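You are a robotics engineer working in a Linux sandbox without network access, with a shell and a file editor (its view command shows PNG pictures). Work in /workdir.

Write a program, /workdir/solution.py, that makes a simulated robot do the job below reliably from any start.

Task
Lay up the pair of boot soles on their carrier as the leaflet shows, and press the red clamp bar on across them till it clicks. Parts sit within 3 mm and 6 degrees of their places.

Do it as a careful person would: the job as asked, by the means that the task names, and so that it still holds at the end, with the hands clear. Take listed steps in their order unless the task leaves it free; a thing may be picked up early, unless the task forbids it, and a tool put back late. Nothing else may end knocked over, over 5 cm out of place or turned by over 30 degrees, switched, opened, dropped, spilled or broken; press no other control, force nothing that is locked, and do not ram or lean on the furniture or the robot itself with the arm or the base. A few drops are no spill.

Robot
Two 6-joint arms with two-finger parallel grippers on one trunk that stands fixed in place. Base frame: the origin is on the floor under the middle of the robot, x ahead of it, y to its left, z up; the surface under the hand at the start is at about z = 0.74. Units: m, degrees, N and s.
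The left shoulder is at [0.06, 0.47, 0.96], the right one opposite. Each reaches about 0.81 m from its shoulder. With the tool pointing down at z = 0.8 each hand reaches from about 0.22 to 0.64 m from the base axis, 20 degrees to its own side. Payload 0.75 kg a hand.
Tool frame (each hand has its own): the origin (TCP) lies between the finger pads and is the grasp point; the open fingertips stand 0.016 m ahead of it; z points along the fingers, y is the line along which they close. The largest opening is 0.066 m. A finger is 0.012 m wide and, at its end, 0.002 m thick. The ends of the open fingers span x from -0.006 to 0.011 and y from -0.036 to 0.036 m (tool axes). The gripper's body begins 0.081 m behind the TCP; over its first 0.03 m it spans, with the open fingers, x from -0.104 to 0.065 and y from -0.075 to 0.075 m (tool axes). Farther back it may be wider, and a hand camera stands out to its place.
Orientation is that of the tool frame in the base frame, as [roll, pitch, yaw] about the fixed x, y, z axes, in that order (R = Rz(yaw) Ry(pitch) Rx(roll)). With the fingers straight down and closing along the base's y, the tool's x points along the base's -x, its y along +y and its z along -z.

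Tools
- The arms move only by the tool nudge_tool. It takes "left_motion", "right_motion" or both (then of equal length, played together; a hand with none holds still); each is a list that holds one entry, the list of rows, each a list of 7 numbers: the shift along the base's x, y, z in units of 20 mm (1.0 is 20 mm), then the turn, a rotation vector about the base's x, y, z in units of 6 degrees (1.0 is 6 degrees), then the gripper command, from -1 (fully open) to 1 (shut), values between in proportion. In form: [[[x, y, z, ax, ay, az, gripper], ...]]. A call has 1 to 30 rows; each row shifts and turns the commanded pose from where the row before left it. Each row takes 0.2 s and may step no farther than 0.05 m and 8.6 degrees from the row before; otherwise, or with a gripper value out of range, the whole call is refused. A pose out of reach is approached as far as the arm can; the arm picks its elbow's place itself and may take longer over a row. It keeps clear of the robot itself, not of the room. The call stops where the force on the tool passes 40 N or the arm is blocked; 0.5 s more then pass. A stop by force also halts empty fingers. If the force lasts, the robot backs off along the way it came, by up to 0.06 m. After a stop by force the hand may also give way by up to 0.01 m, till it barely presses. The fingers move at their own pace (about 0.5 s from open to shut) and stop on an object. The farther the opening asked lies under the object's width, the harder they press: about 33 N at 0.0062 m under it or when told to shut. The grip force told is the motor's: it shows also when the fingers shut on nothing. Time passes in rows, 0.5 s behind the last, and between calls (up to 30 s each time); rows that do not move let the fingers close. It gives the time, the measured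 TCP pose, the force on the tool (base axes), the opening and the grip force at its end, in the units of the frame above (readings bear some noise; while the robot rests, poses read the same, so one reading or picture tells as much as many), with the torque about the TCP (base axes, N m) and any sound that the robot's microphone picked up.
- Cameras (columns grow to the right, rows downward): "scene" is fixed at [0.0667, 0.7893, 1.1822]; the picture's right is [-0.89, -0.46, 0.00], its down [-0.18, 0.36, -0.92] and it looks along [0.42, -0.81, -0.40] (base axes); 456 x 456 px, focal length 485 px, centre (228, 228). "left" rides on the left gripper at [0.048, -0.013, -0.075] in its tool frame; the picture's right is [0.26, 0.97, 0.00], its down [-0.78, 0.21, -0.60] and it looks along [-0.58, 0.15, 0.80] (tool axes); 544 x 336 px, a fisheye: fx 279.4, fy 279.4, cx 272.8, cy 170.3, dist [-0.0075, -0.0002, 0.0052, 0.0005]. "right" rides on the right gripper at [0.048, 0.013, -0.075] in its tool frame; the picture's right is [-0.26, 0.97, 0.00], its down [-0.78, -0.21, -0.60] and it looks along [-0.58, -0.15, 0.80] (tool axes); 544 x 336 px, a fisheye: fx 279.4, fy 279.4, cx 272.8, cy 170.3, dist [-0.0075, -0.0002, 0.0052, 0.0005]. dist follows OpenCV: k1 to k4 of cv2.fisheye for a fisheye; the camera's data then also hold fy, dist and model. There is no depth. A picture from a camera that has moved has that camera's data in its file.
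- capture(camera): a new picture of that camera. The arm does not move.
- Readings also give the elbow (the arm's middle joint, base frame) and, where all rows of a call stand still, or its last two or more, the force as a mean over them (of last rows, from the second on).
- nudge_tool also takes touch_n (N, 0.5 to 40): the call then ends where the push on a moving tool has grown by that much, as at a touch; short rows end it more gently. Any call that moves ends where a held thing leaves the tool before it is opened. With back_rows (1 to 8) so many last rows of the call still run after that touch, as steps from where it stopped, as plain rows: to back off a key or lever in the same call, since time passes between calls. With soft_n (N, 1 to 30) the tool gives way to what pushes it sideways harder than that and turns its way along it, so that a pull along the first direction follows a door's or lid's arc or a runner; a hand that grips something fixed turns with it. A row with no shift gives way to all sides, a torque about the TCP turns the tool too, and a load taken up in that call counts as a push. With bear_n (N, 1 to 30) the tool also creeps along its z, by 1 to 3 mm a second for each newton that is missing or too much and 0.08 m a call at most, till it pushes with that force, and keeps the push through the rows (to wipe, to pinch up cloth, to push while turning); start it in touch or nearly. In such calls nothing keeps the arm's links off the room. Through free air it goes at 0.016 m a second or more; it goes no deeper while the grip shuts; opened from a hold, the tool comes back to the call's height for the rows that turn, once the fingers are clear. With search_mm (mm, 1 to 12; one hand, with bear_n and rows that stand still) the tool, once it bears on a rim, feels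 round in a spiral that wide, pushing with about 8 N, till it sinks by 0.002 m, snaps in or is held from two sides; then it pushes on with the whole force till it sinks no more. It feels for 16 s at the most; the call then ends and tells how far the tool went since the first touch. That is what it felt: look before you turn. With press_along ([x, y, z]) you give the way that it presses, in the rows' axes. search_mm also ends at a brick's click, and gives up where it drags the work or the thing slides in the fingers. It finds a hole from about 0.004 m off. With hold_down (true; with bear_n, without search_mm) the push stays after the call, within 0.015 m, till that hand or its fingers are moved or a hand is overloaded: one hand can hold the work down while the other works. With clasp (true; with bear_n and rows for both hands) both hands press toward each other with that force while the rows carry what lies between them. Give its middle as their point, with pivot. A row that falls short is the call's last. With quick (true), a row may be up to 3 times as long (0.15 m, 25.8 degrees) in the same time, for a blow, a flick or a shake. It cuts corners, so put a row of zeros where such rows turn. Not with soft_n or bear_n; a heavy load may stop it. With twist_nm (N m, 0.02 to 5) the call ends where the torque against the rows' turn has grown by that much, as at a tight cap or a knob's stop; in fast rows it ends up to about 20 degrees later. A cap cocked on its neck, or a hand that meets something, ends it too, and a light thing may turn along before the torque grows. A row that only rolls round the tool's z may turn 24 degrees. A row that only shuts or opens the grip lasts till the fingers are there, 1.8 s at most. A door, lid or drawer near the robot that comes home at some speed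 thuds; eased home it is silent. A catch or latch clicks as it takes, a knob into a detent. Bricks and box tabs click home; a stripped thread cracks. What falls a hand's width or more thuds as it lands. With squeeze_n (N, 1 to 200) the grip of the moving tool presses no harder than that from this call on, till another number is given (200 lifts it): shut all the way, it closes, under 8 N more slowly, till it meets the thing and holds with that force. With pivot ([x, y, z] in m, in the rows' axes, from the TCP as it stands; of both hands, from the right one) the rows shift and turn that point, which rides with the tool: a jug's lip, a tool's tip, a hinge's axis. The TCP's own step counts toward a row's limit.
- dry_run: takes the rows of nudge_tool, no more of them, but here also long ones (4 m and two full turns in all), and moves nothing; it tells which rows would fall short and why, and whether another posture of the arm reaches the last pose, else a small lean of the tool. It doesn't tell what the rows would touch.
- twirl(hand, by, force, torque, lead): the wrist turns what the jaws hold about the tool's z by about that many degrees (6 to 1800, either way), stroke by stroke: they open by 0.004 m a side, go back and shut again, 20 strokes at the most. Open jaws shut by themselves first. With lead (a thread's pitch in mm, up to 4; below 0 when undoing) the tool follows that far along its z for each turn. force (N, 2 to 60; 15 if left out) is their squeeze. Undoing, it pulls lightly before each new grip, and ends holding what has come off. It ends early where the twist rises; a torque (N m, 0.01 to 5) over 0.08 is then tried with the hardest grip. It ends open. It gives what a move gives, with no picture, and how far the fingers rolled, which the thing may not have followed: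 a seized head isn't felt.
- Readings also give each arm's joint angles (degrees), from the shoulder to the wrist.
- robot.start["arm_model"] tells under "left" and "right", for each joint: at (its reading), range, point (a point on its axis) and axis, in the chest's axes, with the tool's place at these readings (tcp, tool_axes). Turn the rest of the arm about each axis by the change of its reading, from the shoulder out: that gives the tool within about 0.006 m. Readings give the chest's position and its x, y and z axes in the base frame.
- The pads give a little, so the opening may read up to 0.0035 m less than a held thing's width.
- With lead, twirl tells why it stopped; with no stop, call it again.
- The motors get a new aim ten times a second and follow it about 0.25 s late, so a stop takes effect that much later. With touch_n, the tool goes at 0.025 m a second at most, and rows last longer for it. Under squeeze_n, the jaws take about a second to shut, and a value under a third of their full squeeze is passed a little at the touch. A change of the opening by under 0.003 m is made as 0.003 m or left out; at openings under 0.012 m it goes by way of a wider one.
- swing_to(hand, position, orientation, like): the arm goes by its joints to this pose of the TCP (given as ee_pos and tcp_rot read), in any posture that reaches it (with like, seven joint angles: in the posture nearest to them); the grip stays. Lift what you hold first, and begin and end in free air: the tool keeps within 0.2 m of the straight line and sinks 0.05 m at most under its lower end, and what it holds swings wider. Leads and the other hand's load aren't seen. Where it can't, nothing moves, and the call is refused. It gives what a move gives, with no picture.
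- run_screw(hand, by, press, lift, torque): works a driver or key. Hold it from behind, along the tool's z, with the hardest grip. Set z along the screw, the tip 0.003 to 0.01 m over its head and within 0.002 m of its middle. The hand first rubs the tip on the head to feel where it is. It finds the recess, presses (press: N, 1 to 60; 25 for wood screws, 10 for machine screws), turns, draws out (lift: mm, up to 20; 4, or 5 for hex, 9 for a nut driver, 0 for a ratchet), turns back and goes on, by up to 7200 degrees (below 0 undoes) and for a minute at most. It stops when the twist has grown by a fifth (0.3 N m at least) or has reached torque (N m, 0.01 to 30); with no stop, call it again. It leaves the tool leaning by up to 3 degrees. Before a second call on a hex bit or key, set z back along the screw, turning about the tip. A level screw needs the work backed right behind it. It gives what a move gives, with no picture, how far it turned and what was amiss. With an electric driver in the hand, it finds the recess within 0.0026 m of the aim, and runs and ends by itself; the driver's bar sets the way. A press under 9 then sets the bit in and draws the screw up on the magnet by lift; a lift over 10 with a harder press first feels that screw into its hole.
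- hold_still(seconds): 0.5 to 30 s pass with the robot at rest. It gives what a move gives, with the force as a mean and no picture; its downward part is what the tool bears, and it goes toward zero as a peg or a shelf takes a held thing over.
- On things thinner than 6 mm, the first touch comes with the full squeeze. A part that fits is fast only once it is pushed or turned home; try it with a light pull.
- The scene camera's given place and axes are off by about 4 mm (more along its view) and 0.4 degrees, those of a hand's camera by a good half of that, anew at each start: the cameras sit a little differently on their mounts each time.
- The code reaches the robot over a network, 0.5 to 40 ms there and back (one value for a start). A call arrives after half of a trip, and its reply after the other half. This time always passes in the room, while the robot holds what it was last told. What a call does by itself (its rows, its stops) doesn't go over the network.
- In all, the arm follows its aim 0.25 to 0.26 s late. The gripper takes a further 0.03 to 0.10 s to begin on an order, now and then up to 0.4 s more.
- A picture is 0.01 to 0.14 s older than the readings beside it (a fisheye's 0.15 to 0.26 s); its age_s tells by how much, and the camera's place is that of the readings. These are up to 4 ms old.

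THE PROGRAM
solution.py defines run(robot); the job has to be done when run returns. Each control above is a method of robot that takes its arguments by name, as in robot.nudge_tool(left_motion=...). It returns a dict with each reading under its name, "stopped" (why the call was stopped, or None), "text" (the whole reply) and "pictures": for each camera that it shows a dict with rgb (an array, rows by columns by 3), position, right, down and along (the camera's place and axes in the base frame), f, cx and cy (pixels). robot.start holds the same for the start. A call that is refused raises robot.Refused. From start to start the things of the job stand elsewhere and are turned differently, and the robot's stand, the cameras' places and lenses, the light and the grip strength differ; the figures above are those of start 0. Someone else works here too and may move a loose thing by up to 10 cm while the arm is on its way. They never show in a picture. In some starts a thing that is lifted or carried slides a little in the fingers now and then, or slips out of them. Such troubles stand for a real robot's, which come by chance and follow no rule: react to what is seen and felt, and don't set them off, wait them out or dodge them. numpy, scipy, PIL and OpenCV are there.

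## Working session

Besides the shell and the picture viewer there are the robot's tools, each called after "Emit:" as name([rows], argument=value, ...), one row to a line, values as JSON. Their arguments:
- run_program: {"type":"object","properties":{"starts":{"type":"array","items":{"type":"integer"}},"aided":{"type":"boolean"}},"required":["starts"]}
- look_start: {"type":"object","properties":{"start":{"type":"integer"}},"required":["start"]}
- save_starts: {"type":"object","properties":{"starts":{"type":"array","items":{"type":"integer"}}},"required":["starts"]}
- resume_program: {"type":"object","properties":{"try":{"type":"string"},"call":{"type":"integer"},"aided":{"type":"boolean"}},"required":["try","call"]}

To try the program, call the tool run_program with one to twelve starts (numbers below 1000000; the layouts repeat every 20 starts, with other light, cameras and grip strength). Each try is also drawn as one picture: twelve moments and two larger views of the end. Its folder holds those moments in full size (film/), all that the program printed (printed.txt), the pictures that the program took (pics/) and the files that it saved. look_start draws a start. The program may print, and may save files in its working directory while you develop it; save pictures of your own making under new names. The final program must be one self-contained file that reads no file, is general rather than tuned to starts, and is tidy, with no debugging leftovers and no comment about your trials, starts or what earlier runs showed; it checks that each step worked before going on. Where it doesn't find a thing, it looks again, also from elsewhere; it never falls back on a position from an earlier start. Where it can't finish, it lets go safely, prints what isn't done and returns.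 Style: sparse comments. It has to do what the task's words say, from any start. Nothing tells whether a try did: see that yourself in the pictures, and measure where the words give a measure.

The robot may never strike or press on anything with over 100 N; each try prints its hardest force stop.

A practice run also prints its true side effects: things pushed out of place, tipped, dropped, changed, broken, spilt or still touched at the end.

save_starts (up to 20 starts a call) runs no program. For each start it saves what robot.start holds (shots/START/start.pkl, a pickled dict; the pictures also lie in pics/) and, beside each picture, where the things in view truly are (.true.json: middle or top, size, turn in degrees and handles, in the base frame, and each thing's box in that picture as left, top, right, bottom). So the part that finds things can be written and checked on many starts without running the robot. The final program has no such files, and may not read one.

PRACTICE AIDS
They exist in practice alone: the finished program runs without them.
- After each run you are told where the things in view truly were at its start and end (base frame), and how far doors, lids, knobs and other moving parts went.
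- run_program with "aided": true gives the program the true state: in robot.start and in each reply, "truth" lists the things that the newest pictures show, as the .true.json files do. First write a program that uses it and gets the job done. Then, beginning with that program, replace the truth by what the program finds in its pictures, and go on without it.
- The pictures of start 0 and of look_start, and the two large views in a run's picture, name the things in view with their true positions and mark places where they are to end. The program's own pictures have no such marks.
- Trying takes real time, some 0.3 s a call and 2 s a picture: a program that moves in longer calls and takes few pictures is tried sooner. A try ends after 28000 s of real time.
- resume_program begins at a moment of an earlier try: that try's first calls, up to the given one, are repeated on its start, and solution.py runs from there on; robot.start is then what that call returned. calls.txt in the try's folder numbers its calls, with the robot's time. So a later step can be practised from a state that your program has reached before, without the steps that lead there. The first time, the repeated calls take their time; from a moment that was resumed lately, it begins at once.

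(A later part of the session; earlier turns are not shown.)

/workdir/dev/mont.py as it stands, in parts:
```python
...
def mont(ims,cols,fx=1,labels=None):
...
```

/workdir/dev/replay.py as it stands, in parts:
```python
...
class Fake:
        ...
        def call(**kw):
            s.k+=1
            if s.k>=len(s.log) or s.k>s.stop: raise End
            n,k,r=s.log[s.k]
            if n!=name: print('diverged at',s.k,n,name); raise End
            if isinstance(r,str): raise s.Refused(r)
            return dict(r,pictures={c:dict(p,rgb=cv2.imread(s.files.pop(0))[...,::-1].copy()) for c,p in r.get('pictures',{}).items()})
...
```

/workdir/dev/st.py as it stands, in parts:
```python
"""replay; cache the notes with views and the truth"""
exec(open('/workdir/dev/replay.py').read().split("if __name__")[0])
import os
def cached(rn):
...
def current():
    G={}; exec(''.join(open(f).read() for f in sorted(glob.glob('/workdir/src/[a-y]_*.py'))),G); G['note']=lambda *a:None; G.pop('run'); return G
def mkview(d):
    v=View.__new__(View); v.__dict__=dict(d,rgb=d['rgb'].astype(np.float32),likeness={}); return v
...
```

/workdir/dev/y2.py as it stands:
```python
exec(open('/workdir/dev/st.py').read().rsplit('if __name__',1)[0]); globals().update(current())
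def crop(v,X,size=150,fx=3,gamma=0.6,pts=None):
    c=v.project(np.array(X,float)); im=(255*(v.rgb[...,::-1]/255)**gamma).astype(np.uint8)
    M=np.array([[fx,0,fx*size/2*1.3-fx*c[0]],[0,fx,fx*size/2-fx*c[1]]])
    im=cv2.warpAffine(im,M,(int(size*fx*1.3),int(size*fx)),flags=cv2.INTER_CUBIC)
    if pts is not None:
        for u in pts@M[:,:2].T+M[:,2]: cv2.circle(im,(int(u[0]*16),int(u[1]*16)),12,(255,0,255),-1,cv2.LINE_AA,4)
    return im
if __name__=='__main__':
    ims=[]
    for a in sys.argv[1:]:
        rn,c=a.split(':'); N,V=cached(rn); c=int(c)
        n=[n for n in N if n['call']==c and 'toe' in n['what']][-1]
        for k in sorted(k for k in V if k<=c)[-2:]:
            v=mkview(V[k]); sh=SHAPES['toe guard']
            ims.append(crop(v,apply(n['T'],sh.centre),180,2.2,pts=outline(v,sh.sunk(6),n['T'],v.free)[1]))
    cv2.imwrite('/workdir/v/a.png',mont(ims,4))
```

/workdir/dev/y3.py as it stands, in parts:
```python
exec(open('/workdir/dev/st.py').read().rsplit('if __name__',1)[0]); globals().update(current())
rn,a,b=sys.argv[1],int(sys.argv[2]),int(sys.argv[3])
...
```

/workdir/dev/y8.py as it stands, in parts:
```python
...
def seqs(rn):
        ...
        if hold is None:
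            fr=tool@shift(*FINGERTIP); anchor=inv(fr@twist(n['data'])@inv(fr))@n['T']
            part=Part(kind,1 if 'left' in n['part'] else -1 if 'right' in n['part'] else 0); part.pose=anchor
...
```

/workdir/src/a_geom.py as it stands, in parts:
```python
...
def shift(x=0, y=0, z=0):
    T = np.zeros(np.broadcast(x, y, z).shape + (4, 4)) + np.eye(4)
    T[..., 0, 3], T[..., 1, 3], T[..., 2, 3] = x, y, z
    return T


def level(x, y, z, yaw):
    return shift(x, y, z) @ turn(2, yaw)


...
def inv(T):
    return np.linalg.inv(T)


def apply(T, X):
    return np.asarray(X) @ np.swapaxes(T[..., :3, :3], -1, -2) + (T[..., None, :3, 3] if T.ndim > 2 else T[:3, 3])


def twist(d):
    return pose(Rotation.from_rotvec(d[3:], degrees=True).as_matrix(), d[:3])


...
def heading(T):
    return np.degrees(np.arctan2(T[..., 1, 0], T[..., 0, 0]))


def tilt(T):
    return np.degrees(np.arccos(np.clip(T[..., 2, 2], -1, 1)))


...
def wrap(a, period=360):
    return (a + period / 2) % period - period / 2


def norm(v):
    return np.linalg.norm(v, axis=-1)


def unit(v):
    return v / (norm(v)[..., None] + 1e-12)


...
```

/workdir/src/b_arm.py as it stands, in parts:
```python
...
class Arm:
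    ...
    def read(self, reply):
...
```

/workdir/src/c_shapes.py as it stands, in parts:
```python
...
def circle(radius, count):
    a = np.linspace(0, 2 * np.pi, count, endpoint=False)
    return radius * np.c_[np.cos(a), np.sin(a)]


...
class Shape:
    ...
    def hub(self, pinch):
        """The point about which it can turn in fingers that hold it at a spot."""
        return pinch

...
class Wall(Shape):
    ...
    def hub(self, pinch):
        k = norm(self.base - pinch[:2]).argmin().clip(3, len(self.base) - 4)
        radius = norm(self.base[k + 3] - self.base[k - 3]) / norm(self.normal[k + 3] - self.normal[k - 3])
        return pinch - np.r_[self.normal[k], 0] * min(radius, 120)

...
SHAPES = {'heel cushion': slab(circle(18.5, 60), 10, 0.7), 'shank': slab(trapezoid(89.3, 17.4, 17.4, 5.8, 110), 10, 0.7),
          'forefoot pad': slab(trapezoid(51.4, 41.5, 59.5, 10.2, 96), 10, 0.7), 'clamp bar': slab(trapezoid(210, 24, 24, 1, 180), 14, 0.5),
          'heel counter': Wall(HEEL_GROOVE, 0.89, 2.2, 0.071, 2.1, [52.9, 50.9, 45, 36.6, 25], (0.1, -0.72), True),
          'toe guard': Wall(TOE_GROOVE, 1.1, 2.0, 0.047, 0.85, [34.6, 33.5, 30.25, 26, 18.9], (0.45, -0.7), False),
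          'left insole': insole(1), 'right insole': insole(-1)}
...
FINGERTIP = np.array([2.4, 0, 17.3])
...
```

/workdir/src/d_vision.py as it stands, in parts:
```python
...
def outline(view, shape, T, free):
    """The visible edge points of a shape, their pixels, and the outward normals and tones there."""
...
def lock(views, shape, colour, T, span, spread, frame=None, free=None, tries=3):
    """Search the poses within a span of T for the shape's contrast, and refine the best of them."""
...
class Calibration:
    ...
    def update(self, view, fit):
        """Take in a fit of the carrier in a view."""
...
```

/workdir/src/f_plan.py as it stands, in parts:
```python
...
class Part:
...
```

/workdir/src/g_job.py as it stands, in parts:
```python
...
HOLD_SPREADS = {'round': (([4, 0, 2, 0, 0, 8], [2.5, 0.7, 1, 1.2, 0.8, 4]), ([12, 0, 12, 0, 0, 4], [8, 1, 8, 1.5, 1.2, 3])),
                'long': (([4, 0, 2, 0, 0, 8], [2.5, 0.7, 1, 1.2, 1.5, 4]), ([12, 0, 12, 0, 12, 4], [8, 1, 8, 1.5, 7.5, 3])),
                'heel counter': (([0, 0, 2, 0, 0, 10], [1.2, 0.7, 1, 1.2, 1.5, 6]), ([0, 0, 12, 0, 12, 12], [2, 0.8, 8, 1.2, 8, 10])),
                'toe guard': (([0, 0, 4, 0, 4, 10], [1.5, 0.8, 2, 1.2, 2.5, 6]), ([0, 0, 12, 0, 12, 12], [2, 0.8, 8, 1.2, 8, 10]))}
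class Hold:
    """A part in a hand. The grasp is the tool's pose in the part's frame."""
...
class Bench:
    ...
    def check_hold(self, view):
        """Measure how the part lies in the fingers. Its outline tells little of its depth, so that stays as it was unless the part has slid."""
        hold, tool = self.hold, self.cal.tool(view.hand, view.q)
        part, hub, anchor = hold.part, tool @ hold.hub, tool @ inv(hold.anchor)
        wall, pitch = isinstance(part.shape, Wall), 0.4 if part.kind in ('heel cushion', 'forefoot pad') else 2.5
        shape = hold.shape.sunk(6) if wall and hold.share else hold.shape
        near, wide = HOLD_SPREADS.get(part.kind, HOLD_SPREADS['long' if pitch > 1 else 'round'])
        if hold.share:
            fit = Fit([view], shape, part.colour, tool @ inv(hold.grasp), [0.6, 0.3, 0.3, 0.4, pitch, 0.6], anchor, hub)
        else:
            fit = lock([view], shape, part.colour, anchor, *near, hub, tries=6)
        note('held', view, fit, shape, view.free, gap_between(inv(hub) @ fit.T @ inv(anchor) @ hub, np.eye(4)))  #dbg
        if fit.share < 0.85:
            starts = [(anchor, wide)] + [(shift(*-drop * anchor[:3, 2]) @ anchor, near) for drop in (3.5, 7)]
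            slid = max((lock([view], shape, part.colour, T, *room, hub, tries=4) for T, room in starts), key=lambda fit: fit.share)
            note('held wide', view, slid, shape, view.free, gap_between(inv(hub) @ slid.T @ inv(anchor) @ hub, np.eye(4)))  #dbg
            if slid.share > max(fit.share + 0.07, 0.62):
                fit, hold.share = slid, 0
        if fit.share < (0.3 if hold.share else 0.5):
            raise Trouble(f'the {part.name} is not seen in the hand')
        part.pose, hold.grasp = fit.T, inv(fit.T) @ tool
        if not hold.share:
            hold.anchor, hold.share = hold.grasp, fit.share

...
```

View /workdir/v/a.png

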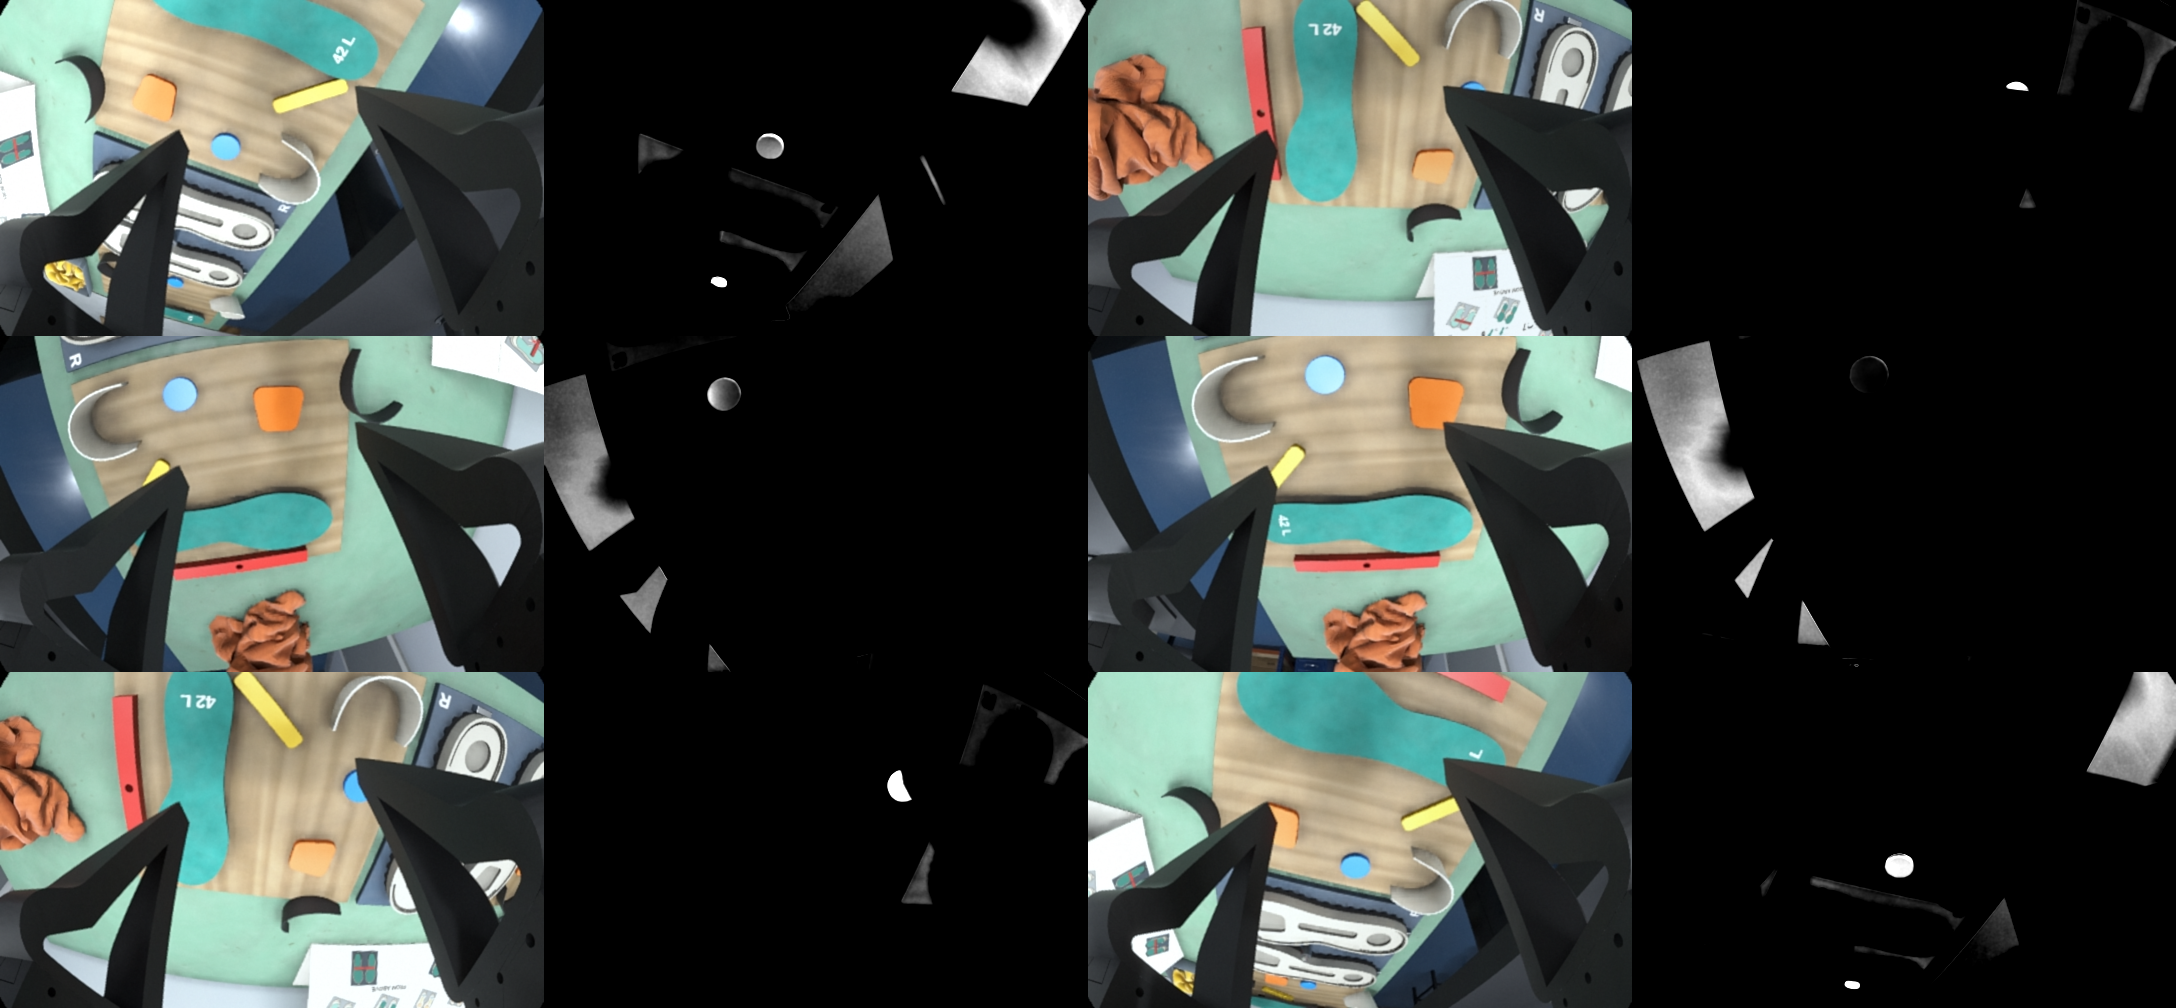

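```bash
cd /workdir && cat > dev/hv.py <<'E'
"""draw held fits from the cache: RUN call[:w]..."""
exec(open('/workdir/dev/st.py').read().rsplit('if __name__',1)[0]); globals().update(current())
ims=[]
for a in sys.argv[1:]:
    if '_start' in a: N,V=cached(a); continue
    k=int(a.split(':')[0]); n=[n for n in N if n['call']==k and n['what']==('held wide' if ':' in a else 'held')][0]; v=mkview(V[k]); v.T=n['viewT']
    sh=SHAPES.get(n['part']) or SHAPES[n['part'].split(' ',1)[1]]; fx=1.8
    im=cv2.resize((255*(v.rgb[...,::-1]/255)**.6).astype(np.uint8),None,fx=fx,fy=fx,interpolation=cv2.INTER_CUBIC)
    for u in (outline(v,sh,n['T'],v.free)[1]+.5)*fx-.5: cv2.circle(im,(int(u[0]*16),int(u[1]*16)),14,(255,0,255),-1,cv2.LINE_AA,4)
    cv2.putText(im,'%s %.2f'%(a,n['share']),(4,16),0,.6,(0,0,255),2); ims.append(im)
cv2.imwrite('/workdir/v/a.png',mont(ims,2))
E
python3 dev/hv.py 021_start42 245 251 021_start56 269 274 278 278:w
```

```text
(no output)
```

View /workdir/v/a.png

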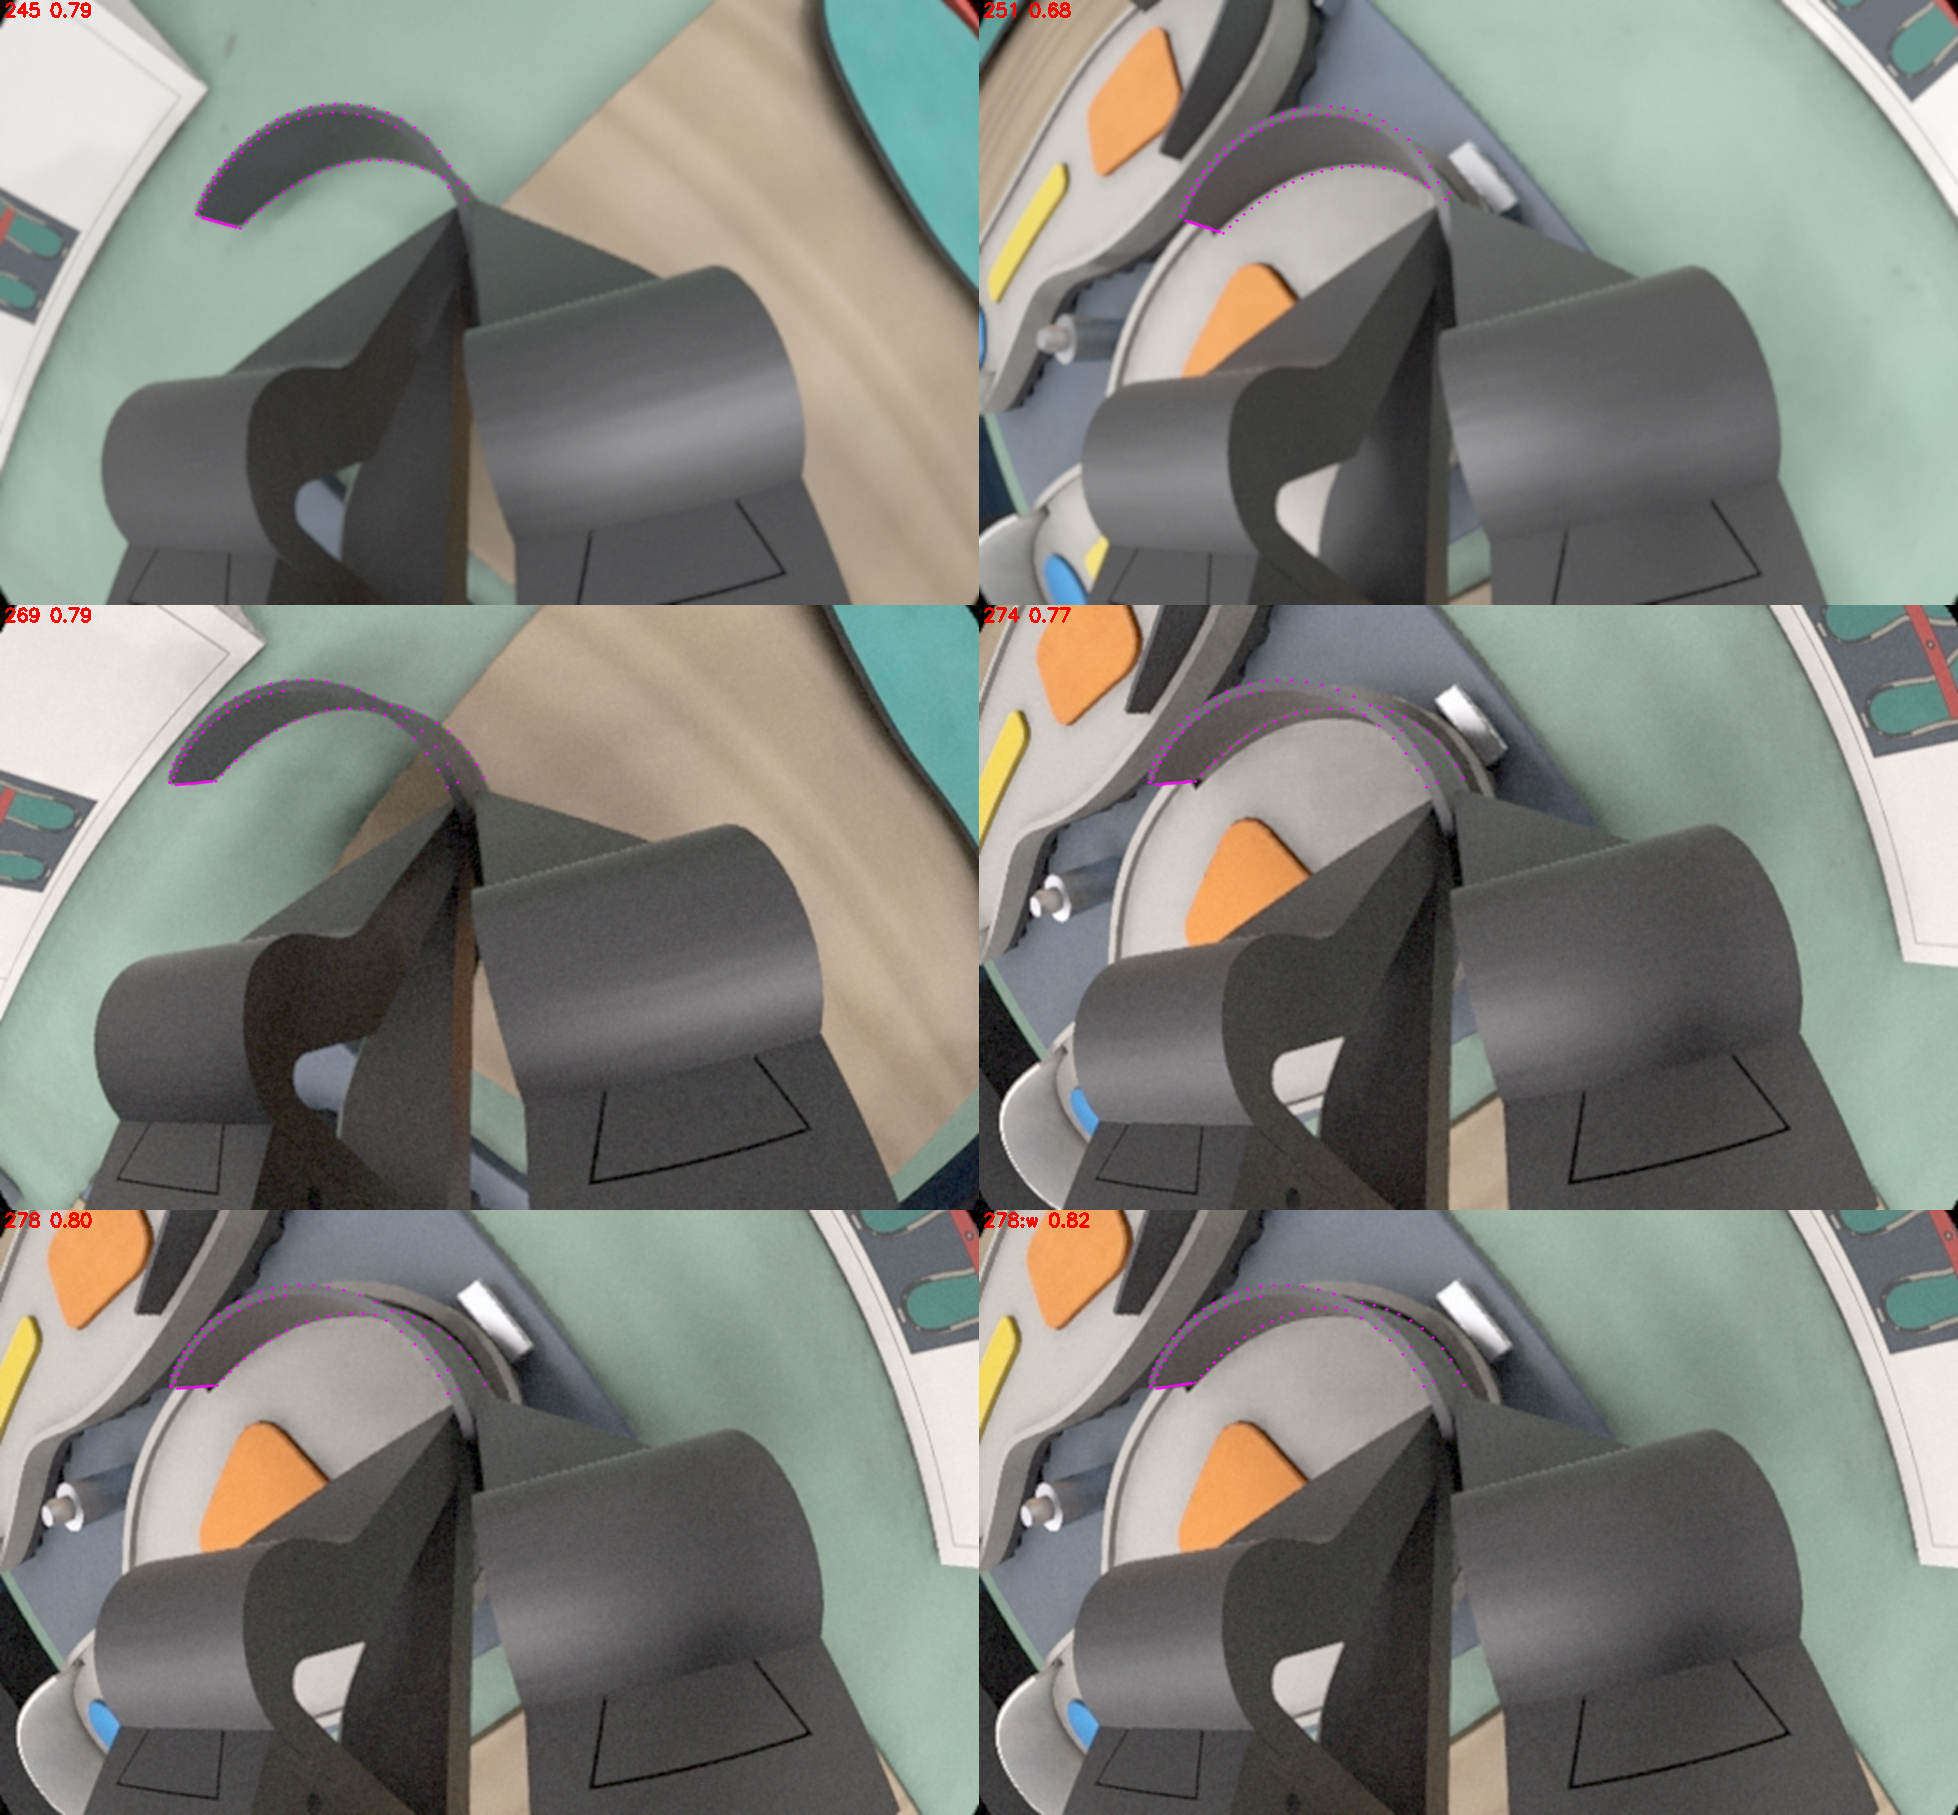

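```bash
cd /workdir && python3 dev/st.py 020_start24; R="018_start0 018_start3 018_start7 019_start0 019_start3 019_start5 019_start7 019_start8 019_start14 020_start24 020_start37 021_start42 021_start55 021_start56"; echo $R > /tmp/R; time python3 dev/y8.py 'toe guard' v $R | cut -c1-140
```

```text
Trouble there is no way to take the clamp bar
start0 283 l l 35  0.86[ -0.4  -0.7  -4.7  -1.4  -3.5 -10.4]
      287 0.81/0.77 [ 1.5 -0.4 -1.6 -0.6 -0. ] t4
      291 0.78/0.83 [ 1.6  0.2 -0.2  0.4  0.6] t2
      315 0.88 [-1.   1.2  0.3  0.1  0.1] t5
start0 343 r r 35  0.81/0.83[ 1.7  1.6  5.5 -1.7 -3.3  1.7]
      347 0.79/0.80 [-0.8  0.1 -2.7 -0.4  0.2] t3
start0 361 r r 35  0.76/0.78[-0.6  0.4 -2.1  0.1  0.3  3.1]
      365 0.76/0.77 [-1.3  0.8 -3.2  0.5  0.7] t3
start3 274 l l 20  0.84/0.84[-1.  -0.7  2.  -0.1  0.  -0.3]
      278 0.46/0.74 [-2.  -0.5  0.5  1.2  0.3] t0
      282 0.76/0.81 [-1.9 -2.1 -0.9 -0.5 -0.9] t2
      286 0.84/0.80 [-1.9 -1.6 -0.5  0.3 -1. ] t3
start3 302 r r 35  0.87[-3.5  0.7  0.2  0.6 -4.2 -1.7]
      306 0.85 [-0.8  0.4 -2.5 -0.6  0.3] t3
      310 0.80/0.81 [-1.2  0.5 -2.  -0.6  0.6] t3
start3 326 r l 40  0.81/0.85[ 2.7 -1.1  3.5  1.2  1.4 -3.7]
      330 0.82/0.83 [-3.5 -2.  -3.3 -1.3 -0.3] t3
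      334 0.81/0.84 [-1.9 -3.5 -3.4 -1.4 -0.5] t3
      354 0.79/0.84 [-1.9 -2.8 -3.4 -1.2 -0.4] t3
start5 219 l l 25  0.82/0.83[-1.2 -0.7 -1.  -0.6  0.   0.5]
      223 0.79/0.80 [-0.5 -0.6 -0.9  0.1 -0.1] t3
start5 237 l l 25  0.69/0.68[-2.2 -0.7  0.3 -0.2  0.4 -3.1]
      241 0.80/0.81 [-0.9 -2.  -2.2 -0.9 -1.7] t2
start5 257 r r 40  0.74/0.75[-4.   0.6 -5.8  1.7 -1.7 -2.2]
      261 0.78/0.78 [ 0.2 -1.   0.2 -0.6  0. ] t1
start5 278 r l 35  0.85/0.85[-0.5 -0.5 -4.3 -1.5 -0.2 -4. ]
      282 0.88 [-0.5  0.9 -0.4  0.9 -0.3] t3
      286 0.81/0.89 [ 0.6  0.2 -1.2  1.3 -0.4] t3
      310 0.88 [ 1.2 -1.2  0.2  1.  -0.7] t2
start5 326 r r 45  0.80/0.80[-0.3  0.9  0.1 -0.2  0.3  1.4]
      330 0.79/0.79 [-0.2 -1.5  0.4 -0.4 -0.1] t3
start7 208 l l 30  0.83/0.83[-0.7 -0.8  1.7  1.6 -2.8 -8.2]
      212 0.85/0.78 [-0.4 -0.7 -0.5  0.2  0.6] t2
      216 0.83/0.86 [-0.5 -0.4 -1.5 -0.4  1.2] t3
      224 0.80/0.71 [-0.5  1.1  0.4  0.   1.2] t1
start7 238 l l 30  0.64/0.61[ 1.3 -0.1  9.4  0.1 -3.7 -9.5]
start7 263 l l 30  0.67/0.78[-0.5 -0.5  0.8  0.2 -3.7 -4.8]
      267 0.86 [-1.4 -0.1 -2.6 -0.5  0.3] t3
start7 282 r r 15  0.85[-0.9 -0.3 -0.6  0.7 -0.7  2.7]
start7 300 r r 25  0.87[ 0.3  0.9 -1.   0.5 -4.1  5.3]
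      304 0.81/0.83 [-1.7  0.9 -2.7  0.5  0.6] t3
start7 318 r r 25  0.79/0.80[ 0.5  0.8 -0.2  1.7  6.9  3.9]
start8 328 l l -40  0.78/0.78[ 0.1  1.2  0.5  1.2 -0.4  5.7]
      332 0.58/0.66 [-5.6  4.2  1.8  5.1 -0.9] t2
      336 0.56/0.74 [-6.4  6.1  0.6  5.6 -0.6] t2
      360 0.67/0.73 [-7.4  8.8 -0.7  6.8 -1.5] t5
start8 374 l l -40  0.80/0.79[-0.7  1.1 -0.4  0.8  8.4  3.7]
      378 0.62/0.71 [-1.   6.1 -0.2  4.3 -0.6] t3
      382 0.75/0.75 [-1.7  6.1 -0.4  3.8 -1. ] t3
      406 0.74/0.74 [-0.8  6.2 -0.2  4.2 -1. ] t3
start8 420 l l -40  0.75/0.75[-0.1  0.6  1.6  0.3  0.5  0.1]
      424 0.48/0.71 [-1.1  1.2  0.5  1.7  3.2] t1
      428 0.71/0.74 [-1.   1.5  1.   2.7  1.5] t2
      452 0.60/0.78 [-6.2  5.3  0.   6.7 -0.6] t3
start8 467 r r -35  0.71/0.71[ 1.9 -0.7 -2.  -1.5 -0.4 -4.5]
      471 0.58/0.76 [-2.7 -2.6  0.4 -3.5  0.8] t3
      475 0.49/0.54 [-0.2 -2.5  0.  -3.5 -0.2] t4
      495 0.56/0.68 [-2.2 -2.9 -1.1 -4.9  8.8] t0
start14 275 l l -40  0.74/0.74[ 2.1  0.8 -1.6  1.5 -0.6  5.1]
      279 0.71/0.72 [-1.3  1.9  2.5  2.6 -0.6] t2
      283 0.62/0.71 [-1.2  1.1  1.8  2.5 -2. ] t3
      307 0.70/0.67 [-1.   1.1  1.8  2.2 -1.4] t3
start14 322 l r 35  0.81/0.81[-1.1  0.8 -5.3  0.4 -0.3  4.9]
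      326 0.75/0.80 [-0.7 -0.1 -1.  -0.2  0.8] t3
      330 0.79/0.77 [-0.6  0.4 -0.7 -0.3  0.5] t3
      338 0.67/0.84 [-1.2 -1.9  1.3 -1.7  2.4] t3
start14 352 l r 35  0.81/0.81[ -0.5   0.8   1.8   0.1 -12.9   2. ]
      356 0.70/0.74 [-6.  -0.7  1.8 -0.7  2. ] t1
      360 0.74/0.77 [-6.  -0.9  1.9 -0.8  1.4] t1
      384 0.80/0.81 [-4.4  1.5 -1.4  1.3  1.4] t1
start14 410 r r 25  0.86[-1.4  0.9 -3.4  1.2 -4.2  2.2]
      414 0.66/0.74 [-1.5  0.7 -0.5  0.6 -0.4] t2
      418 0.73/0.75 [-1.   0.9 -0.2  0.2  0.6] t1
      442 0.65/0.82 [ 0.4  1.  -1.1  0.9  0.9] t4
start14 485 r r 30  0.52/0.60[ 3.5  0.2 -4.8 -1.1 -2.9 -6.2]
start14 550 r r 35  0.63/0.81[-1.8  0.7  6.6 -0.7 -3.6 10.6]
start24 232 l l 40  0.80/0.80[ 1.1 -1.  -1.1 -0.5  0.8 -0.5]
      236 0.79/0.80 [-0.7 -0.4 -0.3 -0.2 -0.4] t1
      240 0.78/0.78 [-1.  -1.5 -0.1 -0.4 -0.2] t1
start24 256 r r 35  0.67/0.83[ 4.2 -0.2 -3.4  0.6 -0.5  3.5]
      262 0.68/0.72 [-2.1  2.7 -4.3  0.3  0.4] t1
start37 352 l l 40  0.83/0.84[ 3.2 -0.6  1.4  0.4 -0.2 -1.9]
start37 369 l l 45  0.56/0.53[ 1.6 -0.3 -3.2 -1.9  1.2  6.9]
start37 384 l l 45  0.56/0.55[ 3.8 -0.1 -0.2 -0.6  1.1  5.2]
      389 0.80/0.79 [ 0.3  2.3 -1.5  7.3  3.4] t1
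start37 405 r r 40  0.82/0.83[ 4.8  0.6  0.1 -0.5  0.3  2.5]
      409 0.76/0.78 [-0.1  1.1 -0.6  0.1 -0.7] t1
      413 0.83/0.83 [-0.3  1.6 -1.2 -0.  -0.2] t1
      437 0.76/0.76 [-0.3  1.4 -1.2  0.1 -0.3] t1
start42 225 l l 30  0.81/0.81[ 0.9 -0.6 -0.6 -0.   0.2 -0.7]
      229 0.82/0.82 [-0.9 -0.8 -1.7 -0.1 -0.5] t1
start42 245 r r 40  0.78/0.78[ 1.9  0.3  0.4 -0.6  0.7  0.3]
      251 0.66/0.76 [-0.1 -0.6 -0.6 -0.7  0.4] t2
      255 0.75/0.79 [-0.7  0.9 -1.2  0.7 -1.6] t2
      267 0.73/0.75 [-0.3  1.3 -2.   0.6 -1.6] t2
start55 270 l l 25  0.83/0.83[ 1.2 -1.   3.2  2.   0.  -0.2]
      274 0.80/0.81 [-1.3 -4.6 -4.9 -1.2 -1. ] t2
      278 0.85/0.85 [-1.  -4.7 -4.8 -1.9 -0.6] t2
      302 0.82/0.84 [-0.7 -2.3 -1.6 -0.7 -0.1] t1
start55 318 r r 30  0.88[ 4.1 -0.9  0.4  0.3 -0.1 -1.8]
start56 230 l l 20  0.76/0.79[ 1.7  0.9 -5.9  0.8 -0.4  3.2]
start56 247 l l 35  0.81/0.82[ 3.6 -0.2 -2.1 -0.7  0.4 -2.3]
      253 0.81/0.81 [-2.2 -0.8 -1.7  0.6  1.2] t0
start56 269 r r 20  0.79/0.78[ 4.1  0.4  0.9 -0.6  0.3  2.5]
      274 0.80/0.80 [-1.1  2.2 -4.3  0.9 -0.6] t2
      278 0.80/0.82 [-3.3  3.4 -7.7  1.4 -0.4] t2
      294 0.73/0.76 [-2.9  4.6 -8.9  2.  -2. ] t3
toe guard lost 0 share [0.69 0.81]
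   pos 93 median [-0.77  0.06 -1.27  0.14 -0.  ] rms [2.06 1.88 2.79 1.2  1.04]
   neg 39 median [-1.25  4.02  0.29  3.64 -0.62] rms [3.53 4.56 1.03 4.1  2.08]
real	1m41.718s
user	1m39.168s
sys	0m1.280s
```

```bash
cd /workdir && cat dev/y2.py | head -20; python3 - <<'E'
s=open('/workdir/dev/y8.py').read()
s=s.replace("anchor=inv(fr@twist(n['data'])@inv(fr))@n['T']","anchor=inv(fr@twist(n['data'])@inv(fr))@n['T'] if rn<'020' else tool@inv(n['grasp'])")
open('/workdir/dev/y8.py','w').write(s)
E
cat > dev/y9.py <<'E'
"""toe guard: first fit only, carried rigidly to the first pokes; variants"""
exec(open('/workdir/dev/y8.py').read().split('for rn in runs:')[0])
G=current_G
def first(n,rn,opening):
    v=mkview(n['v']); v.T=n['viewT']; tool=n['tool']; fr=tool@shift(*FINGERTIP)
    anchor=inv(fr@twist(n['data'])@inv(fr))@n['T'] if rn<'020' else tool@inv(n['grasp'])
    part=Part(kind,1); part.pose=anchor
    return v,tool,anchor,Hold(part,types.SimpleNamespace(hand=v.hand,opening=opening),inv(anchor)@tool)
def err(n,rel_cam,shape):
    d=n['v']; rel=inv(d['carrier'])@d['T']@rel_cam
    P=apply(rel,np.vstack(shape.cells)); c=apply(rel,shape.centre); c[2]=(P[:,2].min()+P[:,2].max())/2
    car=[t for t in n['truth'] if 'carrier' in t['name']]
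    if not car or norm(c[:2])>150: return
    C=level(*np.array(car[0]['centre'][:2])*1000,0,car[0]['yaw']+90)
    t=min([t for t in n['truth'] if kind in t['name']],key=lambda t:norm(apply(inv(C),np.array(t['centre'])*1000)-c))
    return np.r_[c-apply(inv(C),np.array(t['centre'])*1000),wrap(heading(rel)+heading(C)-t['yaw'],90),tilt(rel)-t['tilt']]
CASES=[(rn,lean,opening,cur) for rn in runs for lean,opening,cur in seqs(rn) if lean>=0 and any(n['poke'] and 'carrier' in n['v'] for n in cur)]
def evaluate(fitter,show=False):
    E=[]
    for rn,lean,opening,cur in CASES:
        v,tool,anchor,hold=first(cur[0],rn,opening); fit=fitter(v,tool,anchor,hold); hub=tool@hold.hub
        later=[n for n in cur[1:3] if 'carrier' in n['v']]
        e=[err(n,inv(v.T)@fit.T,hold.shape) for n in later]
        if not e or e[0] is None: continue
        e=np.mean(e,0)
        # correct with the true height
        n=later[-1]; W=inv(n['v']['carrier'])@n['v']['T']@inv(v.T); up=(W@hub)[2,:3]; X=apply(inv(hub)@fit.T,hold.shape.centre*[1,1,0]); h=np.r_[up,np.radians(np.cross(X,up))]
        S=fit.covariance; T2=hub@twist(S@h*-e[2]/(h@S@h))@inv(hub)@fit.T
        e2=np.mean([err(n,inv(v.T)@T2,hold.shape) for n in later],0)
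        s=unit(apply(fit.T,hold.shape.centre)-v.T[:3,3]); T3=shift(*(s*-e[2]/(W[2,:3]@s)))@fit.T
        e3=np.mean([err(n,inv(v.T)@T3,hold.shape) for n in later],0)
        e0=np.mean([err(n,inv(v.T)@anchor,hold.shape) for n in later],0)
        E.append(np.r_[e,e2,e3,e0,fit.share])
        if show: print(rn[4:],cur[0]['call'],lean,'%.2f'%fit.share,e.round(1),e2.round(1),e3.round(1),e0.round(1),'sd %.2f'%np.sqrt(h@S@h))
    E=np.array(E); print('n',len(E),'mean',E.mean(0)[[0,1,2,3,4,-1]],'rms',np.sqrt((E**2).mean(0))[:-1].reshape(-1,5).round(2).tolist(),flush=True)
base=lambda v,tool,anchor,hold,room=HOLD_SPREADS[kind][0]: lock([v],hold.shape,hold.part.colour,anchor,*room,tool@hold.hub,tries=6)
if __name__=='__main__':
    evaluate(base,True)
    fe=G['find_edges']
    for b in (0.25,0.5):
        def fe2(view,colour,uv,n,tone,reach):
            o,f=fe(view,colour,uv,n,tone,reach); return o+b*(tone[:,0]==0),f
        G['find_edges']=fe2; print('bias',b); evaluate(base)
E
python3 dev/y9.py 'toe guard' $(cat /tmp/R) | cut -c1-190
```

```text
exec(open('/workdir/dev/st.py').read().rsplit('if __name__',1)[0]); globals().update(current())
def crop(v,X,size=150,fx=3,gamma=0.6,pts=None):
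    c=v.project(np.array(X,float)); im=(255*(v.rgb[...,::-1]/255)**gamma).astype(np.uint8)
    M=np.array([[fx,0,fx*size/2*1.3-fx*c[0]],[0,fx,fx*size/2-fx*c[1]]])
    im=cv2.warpAffine(im,M,(int(size*fx*1.3),int(size*fx)),flags=cv2.INTER_CUBIC)
    if pts is not None:
        for u in pts@M[:,:2].T+M[:,2]: cv2.circle(im,(int(u[0]*16),int(u[1]*16)),12,(255,0,255),-1,cv2.LINE_AA,4)
    return im
if __name__=='__main__':
    ims=[]
    for a in sys.argv[1:]:
        rn,c=a.split(':'); N,V=cached(rn); c=int(c)
        n=[n for n in N if n['call']==c and 'toe' in n['what']][-1]
        for k in sorted(k for k in V if k<=c)[-2:]:
            v=mkview(V[k]); sh=SHAPES['toe guard']
            ims.append(crop(v,apply(n['T'],sh.centre),180,2.2,pts=outline(v,sh.sunk(6),n['T'],v.free)[1]))
    cv2.imwrite('/workdir/v/a.png',mont(ims,4))
start0 283 35 0.86 [ 0.3 -0.  -1.4 -0.1  0.2] [ 0.3  1.3  0.3  0.7 -0.3] [ 0.7  0.8  0.  -0.1  0.2] [-0.8  3.4  3.5 10.4  0.9] sd 0.54
start0 343 35 0.81 [-0.8  0.1 -2.8 -0.3  0.1] [-1.1 -2.   0.3 -1.6 -0.2] [-0.3 -1.2  0.  -0.3  0.1] [-0.8  1.2 -5.4 -2.3 -2.1] sd 0.51
start0 361 35 0.76 [-1.2  1.  -3.1  0.3  0.7] [-1.2 -1.3  0.4 -1.3  0.1] [-0.3 -0.5 -0.   0.3  0.7] [-1.9  0.1 -1.8 -2.6  1.1] sd 0.43
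start3 274 20 0.84 [-2.  -1.5 -2.1  0.3  0.8] [-1.7 -0.4 -0.2  1.1  1.4] [-1.1 -1.  -0.   0.3  0.8] [-3.3 -0.9 -4.   0.7  0.8] sd 0.44
start3 302 35 0.87 [-0.7  0.6 -2.2 -0.5 -0.4] [-1.9 -1.5  0.4 -2.3 -0.9] [-1.  -0.9  0.  -0.5 -0.4] [-3.2  0.9  0.1  1.2 -2.4] sd 0.47
start3 326 40 0.81 [-3.2 -2.4 -3.1 -1.1  0.4] [-3.2 -0.1  0.3  0.1  0.1] [-2.4 -1.   0.  -1.1  0.4] [-2.8 -2.7 -5.4  3.   1.3] sd 0.70
start5 219 25 0.82 [-0.3 -0.3 -0.4 -0.  -0.5] [-0.3 -0.1 -0.   0.2 -0.4] [-0.1 -0.2  0.  -0.  -0.5] [-1.6 -0.   0.2 -0.6 -0.7] sd 0.32
start5 237 25 0.69 [-1.5 -1.9 -3.1 -2.6 -0.4] [-1.3 -0.2 -0.1 -0.9  0.2] [-0.4 -1.   0.  -2.6 -0.4] [-3.4  1.4 -2.   0.7 -0.6] sd 0.36
start5 257 40 0.74 [ 0.3 -0.9  0.6 -0.7 -0.1] [ 0.6 -0.3 -0.1 -0.2 -0.1] [ 0.4 -0.5 -0.  -0.7 -0.1] [-2.  -0.6  4.4  1.7  2.2] sd 0.47
start5 278 35 0.85 [-0.8  0.8  0.3  1.1 -0.6] [-0.6  0.5 -0.   0.9 -0.6] [-0.7  0.6 -0.   1.1 -0.6] [-3.   2.   2.5  4.7  0.9] sd 0.47
start5 326 45 0.80 [-0.2 -1.5  0.4 -0.3 -0.3] [-0.2 -1.2 -0.  -0.1 -0.3] [-0.3 -1.3 -0.  -0.3 -0.3] [-1.2 -1.8  0.3 -1.7 -0.1] sd 0.65
start7 208 30 0.83 [-0.4 -0.7 -0.3  0.2  0.3] [-0.4 -0.5  0.   0.3  0.2] [-0.3 -0.6  0.   0.2  0.3] [-1.6  1.6 -0.9  8.3 -1.1] sd 0.54
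start7 263 30 0.67 [-1.9 -0.6 -2.5  0.1  0. ] [-1.3  1.1  0.3  1.  -0.4] [-0.9  0.2 -0.   0.1  0. ] [-2.3  0.9 -2.7  4.8 -1.3] sd 0.81
start7 300 25 0.87 [-1.7  0.7 -2.6  0.5  0.1] [-1.1 -0.7  0.1 -0.3  0.2] [-0.7  0.1 -0.   0.5  0.1] [-2.4  0.1 -0.3 -4.8 -2.2] sd 0.62
start14 322 35 0.81 [-0.6 -0.3 -1.  -0.2  0.2] [-0.6 -1.   0.2 -0.5 -0.1] [-0.3 -0.7  0.  -0.2  0.2] [-2.1 -1.7  3.8 -4.9  0.4] sd 0.72
start14 352 35 0.81 [-5.9 -0.6  1.7 -1.   2.9] [-5.8  1.1 -0.4 -0.3  3.6] [-6.2  0.4 -0.  -1.   2.9] [-5.7  1.1 -0.  -3.4  9.2] sd 0.76
start14 410 25 0.86 [-1.2  1.3 -1.1  0.7 -0.3] [-0.9  0.7  0.1  0.4 -0.4] [-0.7  1.   0.   0.7 -0.3] [-2.4  0.4  2.4 -1.5 -0. ] sd 0.69
start24 232 40 0.80 [-0.9  0.  -1.1 -0.1 -0.3] [-1.   0.7  0.   0.5 -0.2] [-0.7  0.5  0.  -0.1 -0.3] [-2.1 -0.1 -1.1 -0.8 -0.4] sd 0.34
start24 256 35 0.84 [-1.6  0.8 -1.2 -0.  -1. ] [-1.4 -0.   0.  -0.4 -0.9] [-1.2  0.4  0.  -0.  -1. ] [-3.2 -0.3  0.1  3.3 -0.6] sd 0.71
start37 384 45 0.81 [-0.5  0.5  0.4  0.  -0.2] [-0.3 -0.  -0.  -0.4 -0.4] [-0.5  0.1 -0.   0.  -0.2] [-2.4 -0.4  2.4 -2.9  1.3] sd 0.54
start37 405 40 0.83 [-0.4  0.5  0.5 -0.4 -0.5] [-0.3  1.  -0.  -0.1 -0.6] [-0.4  0.8 -0.  -0.4 -0.5] [-2.5  0.3  1.7  1.   0.5] sd 0.60
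start42 225 30 0.81 [-0.7 -0.7 -0.9 -0.3 -0.3] [-0.6 -0.1  0.   0.  -0.2] [-0.4 -0.4  0.  -0.3 -0.3] [-1.5 -0.9 -0.9 -0.9 -0.3] sd 0.50
start42 245 40 0.79 [-0.3 -2.   2.2 -1.8 -0.6] [-0.6 -0.3 -0.2 -1.1 -0.5] [-1.  -1.1 -0.  -1.8 -0.6] [-1.4 -3.   4.  -2.  -0.6] sd 0.77
start55 270 25 0.83 [-0.5 -2.7 -2.4 -0.9 -1.2] [ 0.1 -1.3  0.1 -0.2 -1.3] [ 0.6 -2.1  0.  -0.9 -1.2] [-1.6 -2.5 -1.6  0.   0.8] sd 0.56
start56 247 35 0.82 [-2.  -0.2 -0.4  0.3 -0.1] [-2.   0.1  0.   0.5 -0.1] [-2.  -0.   0.   0.3 -0.1] [-3.7  0.4  0.3 -2.   0.4] sd 0.61
start56 269 20 0.79 [-1.2  1.  -3.1  0.5 -1.2] [-0.4 -0.6  0.  -0.5 -1.1] [ 0.2  0.5  0.   0.5 -1.2] [-2.6  0.  -2.4  2.4 -0.1] sd 0.56
n 26 mean [-1.15 -0.36 -1.1  -0.24 -0.09  0.81] rms [[1.67, 1.16, 1.87, 0.8, 0.79], [1.61, 0.87, 0.19, 0.8, 0.91], [1.49, 0.83, 0.01, 0.8, 0.79], [2.57, 1.47, 2.65, 3.67, 2.12]]
bias 0.25
n 26 mean [-1.12 -0.48 -0.57 -0.35 -0.12  0.79] rms [[1.64, 1.15, 1.64, 0.9, 0.89], [1.6, 0.83, 0.16, 0.7, 1.07], [1.55, 0.84, 0.01, 0.9, 0.89], [2.57, 1.47, 2.65, 3.67, 2.12]]
bias 0.5
n 26 mean [-1.14 -0.46 -0.11 -0.32  0.09  0.77] rms [[1.66, 1.18, 1.52, 0.9, 0.92], [1.63, 0.85, 0.17, 0.7, 1.05], [1.63, 0.84, 0.01, 0.9, 0.92], [2.57, 1.47, 2.65, 3.67, 2.12]]
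```

```bash
cd /workdir && R="$(cat /tmp/R) 021_start51"; (python3 dev/y9.py 'heel counter' $R | cut -c1-190 | grep -A1 '^n \|start51' | head -5; python3 dev/y8.py 'heel counter' $R ) > /tmp/a.txt & (cd /workdir; R="$(cat /tmp/R) 021_start51"; python3 dev/y9.py 'shank' $R | grep '^n ' | head -1; python3 dev/y8.py shank $R; python3 dev/y9.py 'forefoot pad' $R | grep '^n ' | head -1; python3 dev/y8.py 'forefoot pad' $R) > /tmp/b.txt; wait; cat /tmp/a.txt /tmp/b.txt
```

```text
start51 184 10 0.80 [ 0.3  0.5  0.2 -0.3  0.2] [ 0.3  0.6 -0.  -0.4  0.2] [ 0.4  0.5 -0.  -0.3  0.2] [ 1.  -1.2  0.6 -2.7  0.4] sd 0.67
n 37 mean [ 0.49  0.8   0.71 -0.77 -0.21  0.75] rms [[0.76, 1.42, 1.51, 1.83, 0.68], [0.89, 1.29, 0.06, 1.82, 0.71], [1.07, 1.22, 0.01, 1.83, 0.68], [1.9, 1.44, 1.84, 2.49, 0.83]]
bias 0.25
n 37 mean [ 0.46  0.8   0.71 -0.71 -0.24  0.76] rms [[0.73, 1.41, 1.49, 1.68, 0.66], [0.86, 1.29, 0.05, 1.72, 0.7], [1.03, 1.22, 0.01, 1.68, 0.66], [1.9, 1.44, 1.84, 2.49, 0.83]]
bias 0.5
heel counter lost 4 share [0.74 0.8 ]
   pos 71 median [ 0.58  0.18 -0.5  -0.22 -0.07] rms [0.98 0.84 1.81 0.79 0.96]
shank lost 1 share [0.79 0.82]
   pos 51 median [-0.24 -0.19  0.55 -0.01 -0.54] rms [0.53 0.48 0.78 0.4  1.23]
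forefoot pad lost 0 share [0.65 0.7 ]
   pos 41 median [-0.33 -0.19  0.38  0.02 -1.27] rms [0.78 0.8  1.39 0.62 2.15]
   neg 6 median [ 0.18 -0.32  1.12 -0.64 -0.98] rms [1.25 0.65 1.19 0.82 1.29]Traceback (most recent call last):
  File "/workdir/dev/y9.py", line 36, in <module>
    base=lambda v,tool,anchor,hold,room=HOLD_SPREADS[kind][0]: lock([v],hold.shape,hold.part.colour,anchor,*room,tool@hold.hub,tries=6)
                                        ~~~~~~~~~~~~^^^^^^
KeyError: 'shank'
Traceback (most recent call last):
  File "/workdir/dev/y9.py", line 36, in <module>
    base=lambda v,tool,anchor,hold,room=HOLD_SPREADS[kind][0]: lock([v],hold.shape,hold.part.colour,anchor,*room,tool@hold.hub,tries=6)
                                        ~~~~~~~~~~~~^^^^^^
KeyError: 'forefoot pad'
```

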